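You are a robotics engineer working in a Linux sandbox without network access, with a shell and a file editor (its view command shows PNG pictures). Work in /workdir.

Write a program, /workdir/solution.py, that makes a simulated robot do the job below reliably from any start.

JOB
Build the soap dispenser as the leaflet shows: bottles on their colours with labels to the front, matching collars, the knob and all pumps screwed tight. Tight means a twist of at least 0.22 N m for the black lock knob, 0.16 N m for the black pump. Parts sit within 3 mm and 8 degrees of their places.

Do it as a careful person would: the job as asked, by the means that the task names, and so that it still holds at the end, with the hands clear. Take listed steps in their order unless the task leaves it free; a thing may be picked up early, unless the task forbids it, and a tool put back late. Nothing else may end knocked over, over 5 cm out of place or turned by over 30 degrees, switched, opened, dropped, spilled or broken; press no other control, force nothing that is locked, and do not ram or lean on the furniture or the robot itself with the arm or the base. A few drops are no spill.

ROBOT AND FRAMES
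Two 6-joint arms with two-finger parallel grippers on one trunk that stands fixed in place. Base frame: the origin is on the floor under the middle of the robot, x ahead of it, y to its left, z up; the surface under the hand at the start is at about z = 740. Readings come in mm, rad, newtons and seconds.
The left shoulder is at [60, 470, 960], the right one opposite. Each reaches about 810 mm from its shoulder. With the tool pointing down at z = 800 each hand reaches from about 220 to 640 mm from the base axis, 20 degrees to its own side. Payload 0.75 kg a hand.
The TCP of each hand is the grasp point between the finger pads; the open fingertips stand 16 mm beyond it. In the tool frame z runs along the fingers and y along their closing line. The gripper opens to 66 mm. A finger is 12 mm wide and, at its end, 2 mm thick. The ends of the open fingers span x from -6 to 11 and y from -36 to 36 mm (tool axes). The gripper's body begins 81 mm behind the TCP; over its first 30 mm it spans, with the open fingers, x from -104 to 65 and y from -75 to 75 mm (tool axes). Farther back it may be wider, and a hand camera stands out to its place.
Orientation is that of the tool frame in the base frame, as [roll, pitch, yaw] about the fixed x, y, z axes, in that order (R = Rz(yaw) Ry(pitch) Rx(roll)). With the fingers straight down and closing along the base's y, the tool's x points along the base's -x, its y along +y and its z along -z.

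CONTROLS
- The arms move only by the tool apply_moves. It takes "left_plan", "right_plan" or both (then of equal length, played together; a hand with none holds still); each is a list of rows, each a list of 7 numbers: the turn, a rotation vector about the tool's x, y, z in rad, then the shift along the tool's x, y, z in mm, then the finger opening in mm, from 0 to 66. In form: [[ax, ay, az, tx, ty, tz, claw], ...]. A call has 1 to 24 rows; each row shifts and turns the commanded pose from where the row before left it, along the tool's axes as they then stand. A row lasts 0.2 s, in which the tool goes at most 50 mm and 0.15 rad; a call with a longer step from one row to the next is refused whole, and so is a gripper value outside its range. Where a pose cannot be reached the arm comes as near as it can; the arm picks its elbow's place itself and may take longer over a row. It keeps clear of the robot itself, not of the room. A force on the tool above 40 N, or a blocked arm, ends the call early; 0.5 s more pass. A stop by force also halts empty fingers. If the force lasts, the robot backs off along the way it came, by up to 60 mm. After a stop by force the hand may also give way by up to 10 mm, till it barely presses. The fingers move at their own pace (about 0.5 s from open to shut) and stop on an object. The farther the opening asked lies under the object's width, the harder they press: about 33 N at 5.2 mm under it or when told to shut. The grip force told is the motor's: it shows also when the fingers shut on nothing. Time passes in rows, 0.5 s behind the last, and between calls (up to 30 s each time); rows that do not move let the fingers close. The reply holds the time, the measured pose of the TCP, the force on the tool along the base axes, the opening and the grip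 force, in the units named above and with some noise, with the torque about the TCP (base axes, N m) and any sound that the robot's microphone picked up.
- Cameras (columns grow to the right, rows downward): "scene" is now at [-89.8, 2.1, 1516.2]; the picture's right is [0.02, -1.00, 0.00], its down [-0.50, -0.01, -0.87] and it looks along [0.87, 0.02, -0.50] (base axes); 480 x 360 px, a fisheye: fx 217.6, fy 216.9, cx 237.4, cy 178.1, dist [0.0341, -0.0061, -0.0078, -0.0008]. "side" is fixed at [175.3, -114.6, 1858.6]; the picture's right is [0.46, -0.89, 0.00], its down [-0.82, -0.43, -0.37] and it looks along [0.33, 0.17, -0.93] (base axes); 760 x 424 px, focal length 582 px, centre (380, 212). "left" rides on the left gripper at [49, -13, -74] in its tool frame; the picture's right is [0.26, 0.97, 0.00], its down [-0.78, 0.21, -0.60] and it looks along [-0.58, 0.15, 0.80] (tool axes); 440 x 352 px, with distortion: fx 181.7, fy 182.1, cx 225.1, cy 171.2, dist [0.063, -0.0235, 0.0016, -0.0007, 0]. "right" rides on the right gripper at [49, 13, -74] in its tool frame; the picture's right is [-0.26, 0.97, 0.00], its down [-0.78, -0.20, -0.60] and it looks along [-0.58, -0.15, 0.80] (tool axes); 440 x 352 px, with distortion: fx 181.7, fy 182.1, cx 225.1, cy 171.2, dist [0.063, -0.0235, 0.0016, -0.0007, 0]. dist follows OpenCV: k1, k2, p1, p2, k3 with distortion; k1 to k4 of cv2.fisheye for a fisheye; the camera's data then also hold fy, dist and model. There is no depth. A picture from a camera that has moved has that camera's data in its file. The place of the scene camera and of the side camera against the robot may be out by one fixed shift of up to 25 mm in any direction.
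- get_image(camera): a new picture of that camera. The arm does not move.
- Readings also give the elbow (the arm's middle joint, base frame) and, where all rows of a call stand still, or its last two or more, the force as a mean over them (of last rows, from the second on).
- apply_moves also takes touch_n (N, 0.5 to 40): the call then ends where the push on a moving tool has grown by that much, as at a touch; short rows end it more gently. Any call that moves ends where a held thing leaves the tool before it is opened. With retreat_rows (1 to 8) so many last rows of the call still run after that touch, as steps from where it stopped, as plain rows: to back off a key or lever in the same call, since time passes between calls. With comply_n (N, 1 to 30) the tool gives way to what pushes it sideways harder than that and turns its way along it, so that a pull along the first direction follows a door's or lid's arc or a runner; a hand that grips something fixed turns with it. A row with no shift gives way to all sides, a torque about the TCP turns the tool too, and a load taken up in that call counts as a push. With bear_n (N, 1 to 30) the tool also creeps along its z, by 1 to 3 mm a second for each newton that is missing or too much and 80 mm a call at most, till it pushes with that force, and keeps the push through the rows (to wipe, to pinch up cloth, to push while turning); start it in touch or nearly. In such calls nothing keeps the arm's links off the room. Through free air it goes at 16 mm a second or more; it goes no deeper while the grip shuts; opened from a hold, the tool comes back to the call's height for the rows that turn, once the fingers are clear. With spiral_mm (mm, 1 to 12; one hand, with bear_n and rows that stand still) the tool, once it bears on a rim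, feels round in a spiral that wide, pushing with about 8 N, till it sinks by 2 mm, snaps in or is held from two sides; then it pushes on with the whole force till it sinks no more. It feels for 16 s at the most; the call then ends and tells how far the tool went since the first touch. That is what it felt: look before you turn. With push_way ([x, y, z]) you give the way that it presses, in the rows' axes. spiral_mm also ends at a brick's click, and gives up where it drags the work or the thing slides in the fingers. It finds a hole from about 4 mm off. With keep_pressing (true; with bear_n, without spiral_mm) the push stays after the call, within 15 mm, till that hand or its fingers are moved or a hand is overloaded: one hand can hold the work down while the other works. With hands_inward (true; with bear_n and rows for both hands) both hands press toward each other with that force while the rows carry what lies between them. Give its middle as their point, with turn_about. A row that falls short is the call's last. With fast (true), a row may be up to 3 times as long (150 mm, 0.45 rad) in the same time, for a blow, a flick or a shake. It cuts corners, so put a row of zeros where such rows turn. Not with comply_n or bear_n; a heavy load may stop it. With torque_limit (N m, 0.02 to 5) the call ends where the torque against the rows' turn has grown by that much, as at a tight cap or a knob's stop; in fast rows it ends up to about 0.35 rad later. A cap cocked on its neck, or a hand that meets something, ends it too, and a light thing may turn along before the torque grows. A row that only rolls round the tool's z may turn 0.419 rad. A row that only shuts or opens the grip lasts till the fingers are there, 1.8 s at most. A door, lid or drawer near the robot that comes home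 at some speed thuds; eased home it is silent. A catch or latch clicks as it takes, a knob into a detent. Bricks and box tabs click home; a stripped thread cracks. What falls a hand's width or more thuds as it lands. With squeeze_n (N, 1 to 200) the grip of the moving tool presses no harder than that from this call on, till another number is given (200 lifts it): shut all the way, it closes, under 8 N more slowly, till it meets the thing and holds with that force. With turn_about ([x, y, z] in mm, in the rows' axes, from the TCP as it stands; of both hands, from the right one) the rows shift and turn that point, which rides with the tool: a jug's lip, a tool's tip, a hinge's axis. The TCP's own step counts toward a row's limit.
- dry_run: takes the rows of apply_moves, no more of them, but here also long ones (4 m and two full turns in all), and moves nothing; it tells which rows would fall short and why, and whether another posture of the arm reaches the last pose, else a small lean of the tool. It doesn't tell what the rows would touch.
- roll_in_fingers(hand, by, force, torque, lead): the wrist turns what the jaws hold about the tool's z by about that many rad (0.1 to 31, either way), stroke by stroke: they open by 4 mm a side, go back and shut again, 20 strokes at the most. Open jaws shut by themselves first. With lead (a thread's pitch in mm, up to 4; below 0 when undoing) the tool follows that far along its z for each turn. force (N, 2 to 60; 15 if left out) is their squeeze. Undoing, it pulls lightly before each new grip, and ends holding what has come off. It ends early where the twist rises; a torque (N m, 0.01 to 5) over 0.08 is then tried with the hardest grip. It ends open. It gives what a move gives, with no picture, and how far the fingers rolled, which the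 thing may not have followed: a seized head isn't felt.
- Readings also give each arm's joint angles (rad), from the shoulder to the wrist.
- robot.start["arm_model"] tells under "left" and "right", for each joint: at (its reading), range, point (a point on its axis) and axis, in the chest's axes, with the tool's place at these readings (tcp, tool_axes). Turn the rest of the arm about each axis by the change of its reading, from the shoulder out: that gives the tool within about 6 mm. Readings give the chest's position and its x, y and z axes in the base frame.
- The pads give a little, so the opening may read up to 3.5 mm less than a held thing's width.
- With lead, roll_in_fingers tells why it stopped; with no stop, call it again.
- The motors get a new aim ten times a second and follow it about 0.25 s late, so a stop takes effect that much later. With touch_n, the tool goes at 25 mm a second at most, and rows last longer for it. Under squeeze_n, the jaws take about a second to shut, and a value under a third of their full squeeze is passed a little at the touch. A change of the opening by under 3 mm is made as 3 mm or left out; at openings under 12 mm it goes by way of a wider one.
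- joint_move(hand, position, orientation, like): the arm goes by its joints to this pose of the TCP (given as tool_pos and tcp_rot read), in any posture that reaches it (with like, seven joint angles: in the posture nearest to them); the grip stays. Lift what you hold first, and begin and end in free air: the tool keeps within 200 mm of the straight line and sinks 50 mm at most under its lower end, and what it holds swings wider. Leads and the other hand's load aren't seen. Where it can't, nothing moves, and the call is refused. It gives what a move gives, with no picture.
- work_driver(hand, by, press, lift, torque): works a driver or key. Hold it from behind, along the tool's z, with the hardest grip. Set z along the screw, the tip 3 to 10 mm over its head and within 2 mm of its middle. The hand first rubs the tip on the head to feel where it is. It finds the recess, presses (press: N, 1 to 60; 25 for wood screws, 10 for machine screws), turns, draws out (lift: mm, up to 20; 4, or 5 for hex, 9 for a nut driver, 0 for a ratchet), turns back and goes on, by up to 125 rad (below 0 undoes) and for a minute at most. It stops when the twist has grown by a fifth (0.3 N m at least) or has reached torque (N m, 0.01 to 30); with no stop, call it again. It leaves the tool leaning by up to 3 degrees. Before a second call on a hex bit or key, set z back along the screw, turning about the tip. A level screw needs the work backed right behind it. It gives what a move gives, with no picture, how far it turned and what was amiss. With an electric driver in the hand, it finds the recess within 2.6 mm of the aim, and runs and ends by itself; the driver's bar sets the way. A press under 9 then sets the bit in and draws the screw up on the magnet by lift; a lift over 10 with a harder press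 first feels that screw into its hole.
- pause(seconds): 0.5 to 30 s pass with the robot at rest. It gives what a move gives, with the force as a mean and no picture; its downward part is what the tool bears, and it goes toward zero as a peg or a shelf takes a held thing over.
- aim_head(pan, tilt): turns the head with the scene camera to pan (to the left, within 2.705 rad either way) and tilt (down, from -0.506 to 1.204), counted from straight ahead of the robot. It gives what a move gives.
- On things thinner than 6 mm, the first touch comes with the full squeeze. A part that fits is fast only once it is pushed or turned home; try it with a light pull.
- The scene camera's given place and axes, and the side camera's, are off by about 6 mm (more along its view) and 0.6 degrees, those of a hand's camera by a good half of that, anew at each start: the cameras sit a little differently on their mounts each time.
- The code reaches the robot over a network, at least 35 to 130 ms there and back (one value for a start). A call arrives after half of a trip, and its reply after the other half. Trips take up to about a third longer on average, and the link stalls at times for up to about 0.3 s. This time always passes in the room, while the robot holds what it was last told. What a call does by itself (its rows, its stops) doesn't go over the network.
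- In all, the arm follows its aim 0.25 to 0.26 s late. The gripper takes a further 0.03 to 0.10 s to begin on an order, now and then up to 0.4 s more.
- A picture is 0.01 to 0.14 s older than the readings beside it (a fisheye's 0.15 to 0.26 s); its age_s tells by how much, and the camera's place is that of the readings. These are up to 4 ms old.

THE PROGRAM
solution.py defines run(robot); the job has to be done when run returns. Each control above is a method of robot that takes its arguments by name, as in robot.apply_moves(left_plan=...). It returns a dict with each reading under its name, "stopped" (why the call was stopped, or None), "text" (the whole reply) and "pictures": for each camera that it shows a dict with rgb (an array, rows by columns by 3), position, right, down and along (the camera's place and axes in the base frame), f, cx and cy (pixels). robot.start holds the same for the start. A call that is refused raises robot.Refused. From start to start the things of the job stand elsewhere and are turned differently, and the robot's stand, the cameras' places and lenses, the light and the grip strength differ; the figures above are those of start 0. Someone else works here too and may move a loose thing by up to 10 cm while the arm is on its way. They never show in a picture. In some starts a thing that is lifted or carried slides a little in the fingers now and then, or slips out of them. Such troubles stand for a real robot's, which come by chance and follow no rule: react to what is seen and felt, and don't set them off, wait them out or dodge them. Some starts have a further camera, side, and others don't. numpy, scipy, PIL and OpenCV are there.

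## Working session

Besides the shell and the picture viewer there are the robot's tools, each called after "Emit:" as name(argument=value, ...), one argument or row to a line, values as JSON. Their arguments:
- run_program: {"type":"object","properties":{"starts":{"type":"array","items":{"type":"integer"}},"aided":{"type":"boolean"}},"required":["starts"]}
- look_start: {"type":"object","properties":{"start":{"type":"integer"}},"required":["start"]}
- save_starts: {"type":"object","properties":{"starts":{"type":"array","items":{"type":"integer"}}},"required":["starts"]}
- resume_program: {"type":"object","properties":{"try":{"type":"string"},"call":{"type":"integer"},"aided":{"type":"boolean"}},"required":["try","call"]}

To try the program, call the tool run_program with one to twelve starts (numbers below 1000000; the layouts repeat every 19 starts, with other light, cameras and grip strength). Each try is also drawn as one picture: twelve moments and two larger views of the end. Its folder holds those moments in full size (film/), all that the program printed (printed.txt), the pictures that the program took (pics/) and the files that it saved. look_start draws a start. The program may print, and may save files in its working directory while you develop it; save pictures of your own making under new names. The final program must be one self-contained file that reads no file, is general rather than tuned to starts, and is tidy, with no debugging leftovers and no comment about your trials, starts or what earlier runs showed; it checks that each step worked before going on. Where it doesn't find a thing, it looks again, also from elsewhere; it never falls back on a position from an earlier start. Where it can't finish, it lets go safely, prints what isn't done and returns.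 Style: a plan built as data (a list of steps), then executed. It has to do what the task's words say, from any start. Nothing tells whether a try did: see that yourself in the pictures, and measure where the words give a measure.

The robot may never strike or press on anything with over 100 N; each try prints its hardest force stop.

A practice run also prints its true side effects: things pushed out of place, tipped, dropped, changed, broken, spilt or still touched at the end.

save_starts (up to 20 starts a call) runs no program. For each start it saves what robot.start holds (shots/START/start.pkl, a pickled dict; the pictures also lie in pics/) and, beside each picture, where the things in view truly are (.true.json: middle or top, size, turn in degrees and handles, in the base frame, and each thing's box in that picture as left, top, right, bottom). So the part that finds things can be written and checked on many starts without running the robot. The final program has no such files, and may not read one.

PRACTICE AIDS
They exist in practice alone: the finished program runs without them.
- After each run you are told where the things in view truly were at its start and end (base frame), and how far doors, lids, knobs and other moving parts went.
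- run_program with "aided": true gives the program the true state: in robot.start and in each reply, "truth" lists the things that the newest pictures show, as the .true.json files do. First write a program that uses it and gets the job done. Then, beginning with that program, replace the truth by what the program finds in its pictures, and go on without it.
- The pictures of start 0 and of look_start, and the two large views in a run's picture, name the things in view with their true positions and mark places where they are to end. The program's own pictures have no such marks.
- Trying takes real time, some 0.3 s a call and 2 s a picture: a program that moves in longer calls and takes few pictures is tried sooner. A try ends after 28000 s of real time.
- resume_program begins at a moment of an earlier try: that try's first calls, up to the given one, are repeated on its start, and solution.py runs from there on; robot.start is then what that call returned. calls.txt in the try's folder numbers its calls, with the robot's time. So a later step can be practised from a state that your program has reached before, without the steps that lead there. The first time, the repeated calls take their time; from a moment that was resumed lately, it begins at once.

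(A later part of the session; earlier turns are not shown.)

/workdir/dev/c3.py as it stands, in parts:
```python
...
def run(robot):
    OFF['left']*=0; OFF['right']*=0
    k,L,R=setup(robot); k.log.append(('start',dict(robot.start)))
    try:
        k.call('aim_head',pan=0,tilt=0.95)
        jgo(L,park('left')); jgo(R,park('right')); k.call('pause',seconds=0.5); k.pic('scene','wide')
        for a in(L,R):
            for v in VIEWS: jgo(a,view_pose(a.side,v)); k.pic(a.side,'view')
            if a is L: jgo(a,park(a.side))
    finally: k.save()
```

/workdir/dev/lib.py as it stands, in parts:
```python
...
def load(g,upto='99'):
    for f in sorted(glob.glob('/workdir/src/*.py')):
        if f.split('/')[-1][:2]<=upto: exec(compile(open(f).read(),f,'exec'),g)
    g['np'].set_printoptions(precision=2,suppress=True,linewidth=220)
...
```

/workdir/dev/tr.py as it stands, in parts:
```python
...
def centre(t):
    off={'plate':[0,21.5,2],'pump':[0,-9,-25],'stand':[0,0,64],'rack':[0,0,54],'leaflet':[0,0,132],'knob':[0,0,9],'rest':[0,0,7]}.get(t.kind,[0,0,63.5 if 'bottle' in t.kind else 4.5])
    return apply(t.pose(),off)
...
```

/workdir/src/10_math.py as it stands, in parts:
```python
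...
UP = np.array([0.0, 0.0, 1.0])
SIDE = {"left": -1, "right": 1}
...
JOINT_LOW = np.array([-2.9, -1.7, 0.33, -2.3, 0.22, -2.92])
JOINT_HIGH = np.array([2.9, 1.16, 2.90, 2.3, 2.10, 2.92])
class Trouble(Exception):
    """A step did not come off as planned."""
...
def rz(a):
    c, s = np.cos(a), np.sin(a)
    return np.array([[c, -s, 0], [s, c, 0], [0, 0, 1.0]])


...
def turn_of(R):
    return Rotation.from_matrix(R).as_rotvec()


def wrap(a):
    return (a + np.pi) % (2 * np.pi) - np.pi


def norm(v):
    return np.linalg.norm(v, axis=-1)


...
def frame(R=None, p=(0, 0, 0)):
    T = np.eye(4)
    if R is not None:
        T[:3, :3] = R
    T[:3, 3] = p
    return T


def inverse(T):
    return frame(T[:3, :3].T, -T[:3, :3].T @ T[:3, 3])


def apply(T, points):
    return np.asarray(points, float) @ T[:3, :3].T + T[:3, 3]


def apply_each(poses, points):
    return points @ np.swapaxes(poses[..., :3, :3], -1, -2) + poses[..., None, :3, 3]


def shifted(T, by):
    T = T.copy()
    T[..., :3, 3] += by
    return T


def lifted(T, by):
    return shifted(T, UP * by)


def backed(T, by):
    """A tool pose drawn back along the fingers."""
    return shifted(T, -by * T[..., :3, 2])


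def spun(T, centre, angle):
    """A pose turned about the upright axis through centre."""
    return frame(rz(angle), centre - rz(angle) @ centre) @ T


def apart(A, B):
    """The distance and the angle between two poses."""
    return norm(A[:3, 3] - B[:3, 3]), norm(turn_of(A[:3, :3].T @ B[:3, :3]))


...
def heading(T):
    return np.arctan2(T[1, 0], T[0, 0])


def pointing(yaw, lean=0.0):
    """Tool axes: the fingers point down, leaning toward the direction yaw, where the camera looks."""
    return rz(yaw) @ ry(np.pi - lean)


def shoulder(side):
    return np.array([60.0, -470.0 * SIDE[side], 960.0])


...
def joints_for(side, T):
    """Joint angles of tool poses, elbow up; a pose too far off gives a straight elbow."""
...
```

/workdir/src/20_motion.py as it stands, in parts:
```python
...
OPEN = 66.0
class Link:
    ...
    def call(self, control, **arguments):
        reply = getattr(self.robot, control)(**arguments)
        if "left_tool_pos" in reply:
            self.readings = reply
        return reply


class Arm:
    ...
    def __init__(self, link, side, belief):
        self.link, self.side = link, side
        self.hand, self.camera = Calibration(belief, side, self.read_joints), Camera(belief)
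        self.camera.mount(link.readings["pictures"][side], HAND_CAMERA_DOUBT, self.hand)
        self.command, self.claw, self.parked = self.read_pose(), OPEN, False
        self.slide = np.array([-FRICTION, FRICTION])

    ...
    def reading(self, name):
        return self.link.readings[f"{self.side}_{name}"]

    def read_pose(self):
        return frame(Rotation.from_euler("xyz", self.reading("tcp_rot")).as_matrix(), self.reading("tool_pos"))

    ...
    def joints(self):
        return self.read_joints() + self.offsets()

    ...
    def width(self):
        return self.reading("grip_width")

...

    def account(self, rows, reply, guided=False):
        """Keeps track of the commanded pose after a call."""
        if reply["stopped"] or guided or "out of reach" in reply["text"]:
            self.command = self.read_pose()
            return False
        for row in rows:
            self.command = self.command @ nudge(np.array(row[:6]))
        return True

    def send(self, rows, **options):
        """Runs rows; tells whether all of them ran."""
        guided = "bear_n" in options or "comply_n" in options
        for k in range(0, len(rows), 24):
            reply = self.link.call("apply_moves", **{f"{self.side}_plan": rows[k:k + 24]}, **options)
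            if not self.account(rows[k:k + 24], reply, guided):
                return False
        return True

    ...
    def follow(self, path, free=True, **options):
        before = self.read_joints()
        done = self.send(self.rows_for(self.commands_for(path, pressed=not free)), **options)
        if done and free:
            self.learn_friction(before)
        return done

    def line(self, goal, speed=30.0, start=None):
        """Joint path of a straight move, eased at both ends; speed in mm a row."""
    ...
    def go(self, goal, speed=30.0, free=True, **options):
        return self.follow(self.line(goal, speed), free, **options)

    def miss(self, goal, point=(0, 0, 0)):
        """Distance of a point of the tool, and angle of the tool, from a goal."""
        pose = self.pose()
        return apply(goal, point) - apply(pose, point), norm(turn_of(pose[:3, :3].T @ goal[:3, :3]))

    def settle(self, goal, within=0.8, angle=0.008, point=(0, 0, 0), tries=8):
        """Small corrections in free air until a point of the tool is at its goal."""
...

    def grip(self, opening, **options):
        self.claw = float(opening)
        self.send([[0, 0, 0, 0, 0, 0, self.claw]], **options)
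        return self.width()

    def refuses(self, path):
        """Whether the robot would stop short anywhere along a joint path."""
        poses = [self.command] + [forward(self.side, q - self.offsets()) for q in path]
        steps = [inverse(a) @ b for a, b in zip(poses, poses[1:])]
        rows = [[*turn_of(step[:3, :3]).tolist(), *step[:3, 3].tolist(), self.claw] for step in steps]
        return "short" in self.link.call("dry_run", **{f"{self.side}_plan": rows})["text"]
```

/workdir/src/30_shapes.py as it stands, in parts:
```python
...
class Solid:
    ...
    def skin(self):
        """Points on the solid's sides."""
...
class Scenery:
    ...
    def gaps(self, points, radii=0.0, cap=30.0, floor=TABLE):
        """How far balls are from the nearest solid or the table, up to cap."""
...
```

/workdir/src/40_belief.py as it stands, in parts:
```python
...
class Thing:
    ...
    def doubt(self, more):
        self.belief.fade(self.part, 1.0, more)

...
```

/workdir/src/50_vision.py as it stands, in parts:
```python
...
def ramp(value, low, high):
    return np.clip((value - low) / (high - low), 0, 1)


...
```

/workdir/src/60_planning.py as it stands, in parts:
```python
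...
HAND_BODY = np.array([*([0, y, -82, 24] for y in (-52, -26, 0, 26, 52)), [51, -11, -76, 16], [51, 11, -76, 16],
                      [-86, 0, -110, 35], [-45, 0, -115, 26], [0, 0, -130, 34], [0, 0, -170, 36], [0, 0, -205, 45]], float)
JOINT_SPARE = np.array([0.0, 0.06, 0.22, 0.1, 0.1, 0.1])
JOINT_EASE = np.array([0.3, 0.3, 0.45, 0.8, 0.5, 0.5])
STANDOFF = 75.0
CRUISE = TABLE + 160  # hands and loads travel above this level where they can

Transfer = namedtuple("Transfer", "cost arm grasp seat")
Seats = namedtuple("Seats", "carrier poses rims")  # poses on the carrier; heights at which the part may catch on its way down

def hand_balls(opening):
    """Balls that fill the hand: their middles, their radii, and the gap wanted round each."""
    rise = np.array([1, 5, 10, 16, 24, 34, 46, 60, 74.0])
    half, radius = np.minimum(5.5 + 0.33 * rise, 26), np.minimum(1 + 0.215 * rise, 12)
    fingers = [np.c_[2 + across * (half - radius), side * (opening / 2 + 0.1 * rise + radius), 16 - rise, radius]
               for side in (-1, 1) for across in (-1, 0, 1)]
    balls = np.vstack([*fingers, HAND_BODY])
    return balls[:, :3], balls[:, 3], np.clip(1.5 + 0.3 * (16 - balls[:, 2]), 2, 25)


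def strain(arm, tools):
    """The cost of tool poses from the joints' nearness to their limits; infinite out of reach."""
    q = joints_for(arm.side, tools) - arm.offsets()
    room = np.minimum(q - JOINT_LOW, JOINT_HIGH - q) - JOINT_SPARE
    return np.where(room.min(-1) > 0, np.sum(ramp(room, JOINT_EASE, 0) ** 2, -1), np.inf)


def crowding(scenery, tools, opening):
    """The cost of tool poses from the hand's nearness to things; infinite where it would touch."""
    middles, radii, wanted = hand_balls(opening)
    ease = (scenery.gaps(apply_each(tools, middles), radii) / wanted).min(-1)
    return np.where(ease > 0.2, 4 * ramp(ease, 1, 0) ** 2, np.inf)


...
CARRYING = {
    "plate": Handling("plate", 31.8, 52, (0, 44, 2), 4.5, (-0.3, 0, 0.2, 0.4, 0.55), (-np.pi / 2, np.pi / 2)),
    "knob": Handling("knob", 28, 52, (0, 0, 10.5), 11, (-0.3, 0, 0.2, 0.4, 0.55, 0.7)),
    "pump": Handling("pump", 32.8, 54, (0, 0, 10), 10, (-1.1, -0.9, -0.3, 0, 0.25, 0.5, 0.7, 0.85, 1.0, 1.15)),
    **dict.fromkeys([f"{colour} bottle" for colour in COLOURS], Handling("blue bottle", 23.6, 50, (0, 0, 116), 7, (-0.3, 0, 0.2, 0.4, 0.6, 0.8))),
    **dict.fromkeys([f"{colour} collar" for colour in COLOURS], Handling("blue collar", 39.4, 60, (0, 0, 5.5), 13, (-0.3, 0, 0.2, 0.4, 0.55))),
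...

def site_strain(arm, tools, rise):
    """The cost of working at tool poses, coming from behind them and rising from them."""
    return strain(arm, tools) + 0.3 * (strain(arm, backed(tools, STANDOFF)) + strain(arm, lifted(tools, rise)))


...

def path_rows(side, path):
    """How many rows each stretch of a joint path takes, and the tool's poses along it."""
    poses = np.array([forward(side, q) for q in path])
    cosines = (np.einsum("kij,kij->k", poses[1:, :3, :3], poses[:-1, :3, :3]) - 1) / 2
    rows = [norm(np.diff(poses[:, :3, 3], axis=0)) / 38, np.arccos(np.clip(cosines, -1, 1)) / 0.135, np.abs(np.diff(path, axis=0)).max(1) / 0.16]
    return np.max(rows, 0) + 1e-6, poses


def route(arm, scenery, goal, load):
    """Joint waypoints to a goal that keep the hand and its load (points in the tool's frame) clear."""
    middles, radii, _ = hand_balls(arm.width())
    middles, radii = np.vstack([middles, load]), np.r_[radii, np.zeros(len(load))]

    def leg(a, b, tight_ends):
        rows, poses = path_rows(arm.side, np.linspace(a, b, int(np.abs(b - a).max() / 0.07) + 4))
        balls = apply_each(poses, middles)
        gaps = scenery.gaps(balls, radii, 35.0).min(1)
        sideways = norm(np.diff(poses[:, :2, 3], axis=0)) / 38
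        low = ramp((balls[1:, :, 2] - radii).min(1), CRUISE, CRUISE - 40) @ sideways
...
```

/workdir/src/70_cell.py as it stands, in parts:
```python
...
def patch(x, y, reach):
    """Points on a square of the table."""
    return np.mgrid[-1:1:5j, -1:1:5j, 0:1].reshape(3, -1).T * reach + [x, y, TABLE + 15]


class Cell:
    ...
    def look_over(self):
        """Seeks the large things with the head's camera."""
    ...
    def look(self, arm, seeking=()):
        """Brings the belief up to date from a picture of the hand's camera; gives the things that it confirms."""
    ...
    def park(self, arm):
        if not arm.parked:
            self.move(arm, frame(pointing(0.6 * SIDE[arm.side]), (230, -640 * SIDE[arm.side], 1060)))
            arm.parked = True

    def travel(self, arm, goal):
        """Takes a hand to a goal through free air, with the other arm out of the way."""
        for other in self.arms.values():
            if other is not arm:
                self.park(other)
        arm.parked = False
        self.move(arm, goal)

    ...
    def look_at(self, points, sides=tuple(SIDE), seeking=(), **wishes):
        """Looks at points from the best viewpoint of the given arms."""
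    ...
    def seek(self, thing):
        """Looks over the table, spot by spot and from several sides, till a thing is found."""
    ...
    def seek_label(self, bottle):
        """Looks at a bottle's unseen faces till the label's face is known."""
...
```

```bash
cd /workdir && cat runs/016_start4/printed.txt | cut -c1-200 | tail -50; python3 - <<'E'
import pickle
l=pickle.load(open('/workdir/runs/021_start4/log.pkl','rb'))
for t,r in l:
    if r.get('stopped'): print(r['text']); break
E
```

```text
(True, 4)
   >> stops so far: 1, the hardest at 40 N | stopped in row 1 (right hand): the force on the tool passed its limit at 40 N (the readings are from after the stop); the commanded pose is now the measure
grip #12 [ 303.1 -203.3  758.5] F [-0.8, -1.5, -0.2] Mz 0.0 w 41.0
   >> stops so far: 1, the hardest at 40 N
knob [302.0, -199.0, 897.0] yaw -92.0 tilt 1 z [888.0, 907.0]
   >> stops so far: 1, the hardest at 40 N
  align knob [414.0, -26.0, 882.0] yaw -95.0 tilt 2 z [872.0, 891.0] err [1.9 1.4 0. ] 0.0
   >> stops so far: 1, the hardest at 40 N
   >> stops so far: 1, the hardest at 40 N
   >> stops so far: 1, the hardest at 40 N
   >> stops so far: 1, the hardest at 40 N
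   >> stops so far: 1, the hardest at 40 N
   >> stops so far: 1, the hardest at 40 N
   >> stops so far: 1, the hardest at 40 N
   >> stops so far: 1, the hardest at 40 N
   >> stops so far: 1, the hardest at 40 N
  align knob [416.0, -25.0, 875.0] yaw -95.0 tilt 2 z [865.0, 885.0] err [-0.1  0.4  7. ] 0.0
calls 25
   >> stops so far: 1, the hardest at 40 N
down #26 [414.1 -24.4 879.7] F [0.7, 0.2, 10.3] Mz 0.0 w 26.9
knob [416.0, -25.0, 871.0] yaw -95.0 tilt 0 z [862.0, 880.0]
calls 27
   >> stops so far: 1, the hardest at 40 N
turn #28 [413.6 -24.1 879.6] F [-7.8, -9.4, 4.1] Mz 0.05 w 26.9
knob [416.0, -25.0, 871.0] yaw -112.0 tilt 0 z [862.0, 880.0]
   >> stops so far: 1, the hardest at 40 N
turn #29 [413.5 -23.6 879.8] F [-9.6, -11.4, 4.7] Mz 0.03 w 26.9
knob [416.0, -25.0, 871.0] yaw -129.0 tilt 0 z [862.0, 880.0]
   >> stops so far: 1, the hardest at 40 N
turn #30 [413.5 -23.1 879.6] F [-9.6, -11.7, 4.0] Mz 0.04 w 26.9
knob [416.0, -25.0, 871.0] yaw -146.0 tilt 0 z [861.0, 880.0]
   >> stops so far: 1, the hardest at 40 N
turn #31 [413.7 -22.5 879.1] F [-10.8, -14.3, 4.3] Mz 0.05 w 26.9
knob [416.0, -25.0, 871.0] yaw -162.0 tilt 0 z [861.0, 880.0]
   >> stops so far: 1, the hardest at 40 N
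   >> stops so far: 1, the hardest at 40 N
knob [416.0, -25.0, 871.0] yaw -163.0 tilt 0 z [861.0, 880.0]
   >> stops so far: 1, the hardest at 40 N
knob [416.0, -25.0, 871.0] yaw -163.0 tilt 0 z [861.0, 880.0]
calls 35
t: 636.8
left_tool_pos: [287.2, 329.2, 1035.3]
left_tcp_rot: [-3.063, -0.037, -3.067]
left_wrist_force: [0.5, 0.2, 0.0]
left_moment: [0.03, 0.0, -0.05]
left_grip_width: 49.9
left_finger_force: 0.0
left_joint angles: [0.49, -0.307, 0.0, 1.976, 0.086, 1.463, 0.559]
left_elbow: [30.1, 486.0, 1264.1]
right_tool_pos: [367.7, -118.0, 883.5]
right_tcp_rot: [-3.133, -0.033, 2.901]
right_wrist_force: [1.3, 2.0, 0.5]
right_moment: [-0.21, 0.11, -0.26]
right_grip_width: 31.2
right_finger_force: 22.2
right_joint angles: [0.841, 0.492, 0.0, 1.466, 0.028, 1.208, 1.07]
right_elbow: [188.9, -325.0, 1195.9]
right joints allow a turn about the tool's z of: [1.92, -4.014]
chest position: [0.0, 0.1, 960.0]
chest axes: [[1.0, 0.0, -0.0001], [0.0, 1.0, 0.0], [0.0001, 0.0, 1.0]]
head pan, tilt: [-0.002, 0.901]
stops so far: 2, the hardest at 40 N
stopped in row 6 (right hand): the torque grew by the amount asked; the commanded pose is now the measured one
```

```bash
cd /workdir && python3 - <<'E'
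import re
p='src/20_motion.py'; s=open(p).read()
s=s[:s.index('\n    def refuses(')]
s=s.replace('''        self.command, self.claw, self.parked = self.read_pose(), OPEN, False
''','''        self.command, self.claw, self.parked, self.shunned = self.read_pose(), OPEN, False, []
''')
s=s.replace('''    def account(self, rows, reply, guided=False):
        """Keeps track of the commanded pose after a call."""
        if reply["stopped"] or guided or "out of reach" in reply["text"]:''','''    def account(self, rows, reply):
        """Keeps track of the commanded pose after a call."""
        if reply["stopped"] or "out of reach" in reply["text"]:''')
s=s.replace('''        guided = "bear_n" in options or "comply_n" in options
''','').replace("reply, guided):","reply):")
s=s.replace('''    def grip(self, opening, **options):
        self.claw = float(opening)
        self.send([[0, 0, 0, 0, 0, 0, self.claw]], **options)
        return self.width()
''','''    def grip(self, opening):
        self.claw = float(opening)
        for _ in range(3):
            if self.send([[0, 0, 0, 0, 0, 0, self.claw]]):
                break
        return self.width()

    def let_go(self, opening, retreat):
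        """Takes the pressure off, opens the fingers and draws back along them."""
        self.go(self.pose(), free=False)
        self.grip(opening)
        self.go(backed(self.pose(), retreat), 20.0)

    def twist_about(self, centre):
        """The torque on the tool about the upright axis through centre."""
        return self.reading("moment")[2] + np.cross(self.pose()[:3, 3] - centre, self.reading("wrist_force"))[2] / 1000
''')
open(p,'w').write(s)

p='src/60_planning.py'; s=open(p).read()
a=s.index('Transfer = namedtuple'); b=s.index('def hand_balls')
s=s[:a]+'''DETOUR = 2.5  # the cost of setting a part down to take it anew

Seats = namedtuple("Seats", "carrier poses rims")  # poses on the carrier; heights at which the part may catch on its way down
Move = namedtuple("Move", "cost arm grasp seats seat")


'''+s[b:]
s=s.replace('''    room = np.minimum(q - JOINT_LOW, JOINT_HIGH - q) - JOINT_SPARE
    return np.where(room.min(-1) > 0, np.sum(ramp(room, JOINT_EASE, 0) ** 2, -1), np.inf)
''','''    room = np.minimum(q - JOINT_LOW, JOINT_HIGH - q)
    costs = np.sum(ramp(room - JOINT_SPARE, JOINT_EASE, 0) ** 2 + 5 * ramp(room, JOINT_SPARE, 0), -1)
    return np.where(room.min(-1) > 0, costs, np.inf)
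''').replace("JOINT_SPARE = np.array([0.0, 0.06,","JOINT_SPARE = np.array([0.05, 0.06,")
s=s.replace('''    return np.where(ease > 0.2, 4 * ramp(ease, 1, 0) ** 2, np.inf)''','''    return np.where(ease > 0, 4 * ramp(ease, 1, 0) ** 2 + 5 * ramp(ease, 0.25, 0), np.inf)''')
a=s.index('def site_strain'); b=s.index('def path_rows')
s=s[:a]+'''def site_costs(arm, scenery, opening, grasps, seats):
    """For each seat and grasp, the cost of coming to the tool pose from behind and of rising from it."""
    tools = (seats.carrier.pose() @ seats.poses if seats.carrier else seats.poses)[:, None] @ grasps
    behind, above = backed(tools, STANDOFF), lifted(tools, seats.rims[0] + 15)
    costs = strain(arm, tools) + 0.3 * (strain(arm, behind) + strain(arm, above))
    for pose in arm.shunned:
        costs += 2 * ramp(norm(apply_each(tools, HAND_BODY[:, :3]) - apply(pose, HAND_BODY[:, :3])).max(-1), 70, 25)
    for poses in (tools, backed(tools, 30), behind, above) if scenery else ():
        reached = np.isfinite(costs)
        if reached.any():
            costs[reached] += (1.0 if poses is tools else 0.3) * crowding(scenery, poses[reached], opening)
    return costs


def spare_seats(scenery, thing, rack):
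    """Where a part can be set down for a while: a pump in the rack, anything else on the bare table."""
    if thing.kind == "pump":
        holes = [hole for hole in np.array([(x, 0, RACK_TOP) for x in RACK_HOLES]) if scenery.gaps(apply(rack.pose(), [hole + 15 * UP]))[0] > 5]
        return Seats(rack, np.reshape([frame(rz(k * np.pi / 6), hole) for hole in holes for k in range(12)], (-1, 4, 4)), (94, 23))
    spots = np.mgrid[260:561:50, -400:401:50, TABLE:TABLE + 1].reshape(3, -1).T
    room = norm(thing.shape.skin[:, :2]).max() + 40
    spots = spots[scenery.gaps(spots + 15 * UP, cap=room, floor=0) >= room]
    return Seats(None, np.reshape([frame(rz(k * np.pi / 4), spot) for spot in spots for k in range(8)], (-1, 4, 4)), (0,))


def plan_move(arms, scenery, thing, seats, spare):
    """The best way to bring a part to its seats: straight there, or first to a spare seat from which that is easier."""
    handling, holder = CARRYING[thing.kind], [arm for arm in arms if thing.carrier is arm.hand]
    here = Seats(None, thing.pose()[None], (94 if thing.carrier else 0,))

    def costs(arm, grasps, places, checked=True):
        return site_costs(arm, checked and scenery, handling.opening, grasps, places)

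    def cheapest(places, extra):
        tables = [(start + costs(arm, grasps, places) + extra, arm, grasps) for arm, grasps, start in holds]
        table, arm, grasps = min(tables, key=lambda entry: entry[0].min())
        seat, grasp = np.unravel_index(table.argmin(), table.shape)
        return Move(table.min(), arm, grasps[grasp], places, places.poses[seat])

    def onward(places, checked):
        return DETOUR + np.min([(end + costs(arm, handling.grasps, places, checked)).min(1) for arm, end in ends], 0)[:, None]

    holds = [(arm, (inverse(thing.pose()) @ arm.pose())[None], 0) for arm in holder]
    holds = holds or [(arm, handling.grasps, handling.costs + costs(arm, handling.grasps, here) + 0.7 * arm.parked) for arm in arms]
    best = cheapest(seats, 0)
    if best.cost > DETOUR and len(spare.poses):
        ends = [(arm, handling.costs + costs(arm, handling.grasps, seats).min(0) + 0.7 * arm.parked) for arm in arms]
        first = np.min([(start + costs(arm, grasps, spare, False)).min(1) for arm, grasps, start in holds], 0)
        spare = spare._replace(poses=spare.poses[np.argsort(first + onward(spare, False)[:, 0])[:24]])
        best = min(best, cheapest(spare, onward(spare, True)), key=lambda move: move.cost)
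    if best.cost == np.inf:
        raise Trouble(f"no hand can bring the {thing.kind} to its place")
    return best


'''+s[b:]
s=s.replace("middles, radii, _ = hand_balls(arm.width())","middles, radii, _ = hand_balls(max(arm.width(), arm.claw))")
s=s.replace('''CRUISE = TABLE + 160  # hands and loads travel above this level where they can

DETOUR''','''CRUISE = TABLE + 160  # hands and loads travel above this level where they can
DETOUR''')
open(p,'w').write(s)
E
cat > src/80_steps.py <<'E'


# ---------------------------------------------------------------- taking and putting

def survey(cell):
    """Finds every thing of the job, and with that the offsets of both arms."""
    cell.link.call("aim_head", pan=0.0, tilt=0.95)
    for arm in cell.arms.values():
        cell.park(arm)
    cell.look_over()
    for side, x, y, reach, yaw in SURVEY_VIEWS:
        cell.look_at(patch(x, y, reach), [side], cell.things, yaw=yaw, distances=(240, 310))
    for thing in cell.things:
        if thing.kind in LOOKOUTS and thing.kind != "leaflet":
            cell.seek(thing)


def aim(cell, arm, goal, point=(0, 0, 0), within=0.8):
    """Moves and looks by turns till the hand is at a goal that follows the belief."""
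    for _ in range(3):
        arm.settle(goal(), within, point=point, tries=4)
        confirmed = cell.look(arm)
        off, turn = arm.miss(goal(), point)
        if norm(off * [1, 1, 0.5]) < 2.5 * within and turn < 0.02:
            break
    arm.settle(goal(), within, point=point, tries=5)
    return confirmed


def holds(arm, thing):
    return abs(arm.width() + 1 - CARRYING[thing.kind].width) < 4.5


def take(cell, thing, arm, grasp):
    handling, planned = CARRYING[thing.kind], thing.pose() @ grasp
    arm.claw = handling.opening
    cell.travel(arm, backed(planned, STANDOFF))
    if thing not in cell.look(arm):
        thing.astray = True
        raise Trouble(f"the {thing.kind} is not where it was seen")
    distance, turn = apart(thing.pose() @ grasp, planned)
    if distance > 20 or turn > 0.25 or thing.shape is SHAPES[thing.kind] and thing.kind in LABELLED:
        raise Moved(f"the {thing.kind} lies otherwise than planned")
    arm.go(backed(thing.pose() @ grasp, 8), 20.0)
    cell.look(arm)
    arm.settle(thing.pose() @ grasp, 1.0, 0.012, tries=5)
    arm.grip(0)
    if not holds(arm, thing):
        thing.doubt(thing.slack)
        raise Trouble(f"the fingers missed the {thing.kind}")
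    for other in cell.things:
        if other.carrier is thing:
            other.put(other.pose(), SURE)
    rise = 110 if thing.carrier else 45
    aside = apply(inverse(arm.pose()) @ thing.pose(), handling.pinch)[1] * arm.pose()[:3, 1]
    thing.put(shifted(thing.pose(), -aside), GRIPPED, arm.hand)
    if not arm.go(lifted(arm.pose(), rise), 15.0, free=False):
        raise Trouble(f"the {thing.kind} did not come up")
    cell.look(arm)


def lower(arm, goal, centre):
    """Goes down to a goal, wiggling where the part catches; tells whether the hand got there."""
    angles = np.arange(16) * np.pi / 4
    circling = [spun(shifted(goal, 2.5 * np.array([np.cos(a), np.sin(a), 0])), centre, 0.035 * np.sin(a / 2)) for a in angles]
    for path in (arm.line(goal, 4.0), [joints_for(arm.side, pose) for pose in [*circling, goal]]):
        if not arm.follow(path, free=False):
            return False
        if arm.pose()[2, 3] - goal[2, 3] < 3:
            return True
    return False


def put(cell, thing, move):
    arm, carrier, rims = move.arm, move.seats.carrier, move.seats.rims

    def seat():
        return carrier.pose() @ move.seat if carrier else move.seat

    def goal(height):
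        return lifted(seat(), height) @ inverse(thing.pose()) @ arm.pose()

    def check_grip():
        if not holds(arm, thing):
            raise Trouble(f"the {thing.kind} slipped out of the fingers")

    cell.travel(arm, goal(rims[0] + 15))
    thing.doubt(0.5 * GRIPPED)
    cell.look(arm)
    for rim in rims:
        leading = (0, 0, max(thing.shape.skin[:, 2].min(), rims[-1] - rim))
        for _ in range(3):
            check_grip()
            aim(cell, arm, lambda: goal(rim + 6), apply(inverse(arm.pose()) @ thing.pose(), leading), 0.7 if rim == rims[-1] else 1.5)
            if lower(arm, goal(max(rim - 7, -1)), seat()[:3, 3]):
                break
            arm.go(lifted(arm.pose(), 10), 8.0, free=False)
            thing.doubt(GRIPPED)
        else:
            raise Trouble(f"the {thing.kind} catches on its way down")
    if rims[-1] > 6 and not lower(arm, goal(-1), seat()[:3, 3]):
        raise Trouble(f"the {thing.kind} does not go all the way down")
    check_grip()
    thing.put(thing.pose(), PERCHED if carrier else 0.3 * STANDING, carrier)
    thing.slack = thing.slack if carrier else STANDING
    arm.let_go(CARRYING[thing.kind].opening, 50)
    if carrier:
        carrier.doubt(JOSTLED)
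    if thing not in cell.look(arm):
        thing.astray = True
        raise Trouble(f"the {thing.kind} is not where it was put")
    return inverse(seat()) @ thing.pose()


def fit_part(cell, step):
    """Brings a part to its place on the stand; tells whether it is there, or only on its way."""
    stand, arms = cell.thing("stand"), list(cell.arms.values())
    yaws = [0.0] if step.kind in (*LABELLED, "plate") else np.arange(12) * np.pi / 6
    seats = Seats(stand, np.array([frame(rz(yaw), step.place) for yaw in yaws]), step.rims)

    def best_move(thing):
        scenery = cell.scenery(thing)
        return plan_move(arms, scenery, thing, seats, spare_seats(scenery, thing, cell.thing("rack")))

    loose = [thing for thing in cell.things if thing.kind == step.kind and not thing.fixed]
    thing = min(loose, key=lambda thing: (not isinstance(thing.carrier, Calibration), thing.carrier is not stand, thing.astray, thing.carrier is None))
    if not isinstance(thing.carrier, Calibration):
        cell.seek(thing)
        if thing.kind in LABELLED:
            cell.seek_label(thing)
        move = best_move(thing)
        cell.tried = move.arm, thing.pose() @ move.grasp
        take(cell, thing, move.arm, move.grasp)
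    move = best_move(thing)
    cell.tried = move.arm, (move.seats.carrier.pose() if move.seats.carrier else np.eye(4)) @ move.seat @ move.grasp
    error = put(cell, thing, move)
    if move.seats is not seats:
        return False
    turn = norm(turn_of(error[:3, :3])) if len(yaws) == 1 else np.arccos(min(error[2, 2], 1))
    if norm(error[:3, 3]) > 3 or turn > np.radians(6):
        raise Trouble(f"the {thing.kind} does not sit in its place")
    thing.put(stand.pose() @ move.seat @ frame(rz(heading(error) * (len(yaws) > 1))), SEATED, stand)
    thing.fixed = stand.fixed = True
    return True


# ---------------------------------------------------------------- screwing

Thread = namedtuple("Thread", "pinch width pitch turn twist")  # height and width of the grip; mm a turn; rad and N m till tight
THREADS = {"knob": Thread(10.5, 28.0, 1.25, 39.0, 0.22), "pump": Thread(38.0, 23.0, 3.0, 12.7, 0.16)}
STROKE_LEANS = (0.0, 0.15, 0.3, 0.45, 0.6, 0.75, 0.9)


def screwing_pose(thing, yaw, lean):
    R = pointing(yaw, lean)
    return frame(R, thing.pose()[:3, 3] + (THREADS[thing.kind].pinch + 4 * lean) * UP - 11 * R[:, 2])


def plan_strokes(cell, thing, opening):
    """The arm and the lean that allow the longest strokes, and the yaws at which these end and begin."""
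    scenery, options = cell.scenery(thing), []
    for arm in cell.arms.values():
        yaws = np.arctan2(*(thing.pose()[:3, 3] - shoulder(arm.side))[[1, 0]]) + np.arange(-60, 61) * 0.05
        for lean in STROKE_LEANS:
            tools = np.array([screwing_pose(thing, yaw, lean) for yaw in yaws])
            costs = np.max([strain(arm, tools), strain(arm, backed(tools, 35)), crowding(scenery, tools, opening)], 0)
            bounds = np.flatnonzero(np.diff(np.r_[0, costs < 1.9, 0])).reshape(-1, 2)
            options += [((yaws[b - 1] - yaws[a]) * (1 - 0.3 * lean - 0.1 * arm.parked), arm, lean, yaws[a], yaws[b - 1]) for a, b in bounds]
    if not options or max(option[0] for option in options) < 0.2:
        raise Trouble(f"no hand can turn the {thing.kind}")
    return max(options, key=lambda option: option[0])[1:]


class Stroke:
    """A clockwise turn of a hand that grips a screwed part; an upright hand turns by its last joint alone."""

    def __init__(self, arm, centre, lean):
        self.arm, self.centre, self.lean = arm, centre, lean
        self.joints, self.start, self.asked = arm.joints(), arm.pose(), 0.0

    def on(self, angle, pace, **options):
        count = int(np.ceil(angle / pace))
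        angles = self.asked + angle * np.arange(1, count + 1) / count
        self.asked += angle
        if self.lean:
            path = [joints_for(self.arm.side, spun(self.start, self.centre, -a)) for a in angles]
        else:
            path = [self.joints + np.r_[np.zeros(5), SIDE[self.arm.side] * a] for a in angles]
        free = self.arm.follow(path, free=False, **options)
        if not free:
            self.asked = self.made()
        return free

    def made(self):
        if self.lean:
            return self.asked + wrap(heading(self.start) - heading(self.arm.pose()) - self.asked)
        return SIDE[self.arm.side] * (self.arm.joints() - self.joints)[5]

    def twist(self):
        return self.arm.twist_about(self.centre)

    def wring(self, span, idle, needed):
        """Adds twist in small steps; tells whether it has come to more than is needed."""
        twists = []
        while self.asked < span and len(twists) < 12:
            self.on(0.03, 0.03)
            twists.append(self.twist() - idle)
            if twists[-1] > 1.5 * needed or len(twists) > 5 and min(twists[-4:]) > 1.05 * needed:
                return True
        return False


def tighten(cell, step):
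    """Screws the part at a place down, stroke by stroke, till it takes the twist."""
    stand, thread, spout = cell.thing("stand"), THREADS[step.kind], step.kind == "pump"
    place = apply(stand.pose(), step.place)
    thing = min((thing for thing in cell.things if thing.kind == step.kind and thing.fixed), key=lambda thing: norm(thing.pose()[:3, 3] - place))
    opening, idle = OPEN if spout else 50.0, []
    arm, lean, last, first = plan_strokes(cell, thing, opening)
    askew = np.clip((np.pi - first + last) / 2 + 0.2, 0.45, 1.1)
    for count in range(int(3 * thread.turn / (first - last)) + 6):
        yaw = first - spout * max(0.0, (first - heading(thing.pose()) + np.pi / 2 + askew) % np.pi - 2 * askew)
        arm.claw = opening
        if count:
            arm.follow(arm.orbit(backed(screwing_pose(thing, yaw, lean), 35 * spout), thing.pose()[:3, 3], lean))
        else:
            cell.travel(arm, backed(screwing_pose(thing, yaw, lean), 45))
        cell.look(arm)
        arm.settle(screwing_pose(thing, yaw, lean), 1.0, 0.015, tries=5)
        if abs(arm.grip(0) + 1 - thread.width) > 4.5:
            raise Trouble(f"the fingers missed the {thing.kind}")
        stroke, span = Stroke(arm, thing.pose()[:3, 3], lean), yaw - last
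        brisk = np.clip(thread.turn - 0.7 - thing.turned, 0, span)
        free = brisk < 0.05 or stroke.on(brisk, 0.12 if lean else 0.4, torque_limit=1.3 * thread.twist)
        if free and brisk > 0.3:
            idle.append(stroke.twist())
        rest = max(np.median(idle), 0.0) if idle else 0.08
        while free and stroke.asked < span - 0.05 and stroke.twist() - rest < 0.7 * thread.twist:
            free = stroke.on(min(span - stroke.asked, 0.7), 0.06, torque_limit=thread.twist)
        tight = stroke.wring(span + 0.1, rest, thread.twist)
        made = stroke.made()
        thing.turned += made
        turned_pose = spun(lifted(thing.pose(), -made * thread.pitch / (2 * np.pi)), thing.pose()[:3, 3], -made)
        thing.put(turned_pose, TURNED, stand)
        stand.doubt(JOSTLED)
        arm.let_go(opening, 50 if tight else 35 * spout)
        if tight:
            cell.look(arm)
            if thing.turned < 0.8 * thread.turn:
                raise Trouble(f"the {thing.kind} jams before it is down")
            return True
        if thing.turned > 1.15 * thread.turn + 3:
            break
    raise Trouble(f"the {thing.kind} does not get tight")
E
```

```text
(no output)
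```

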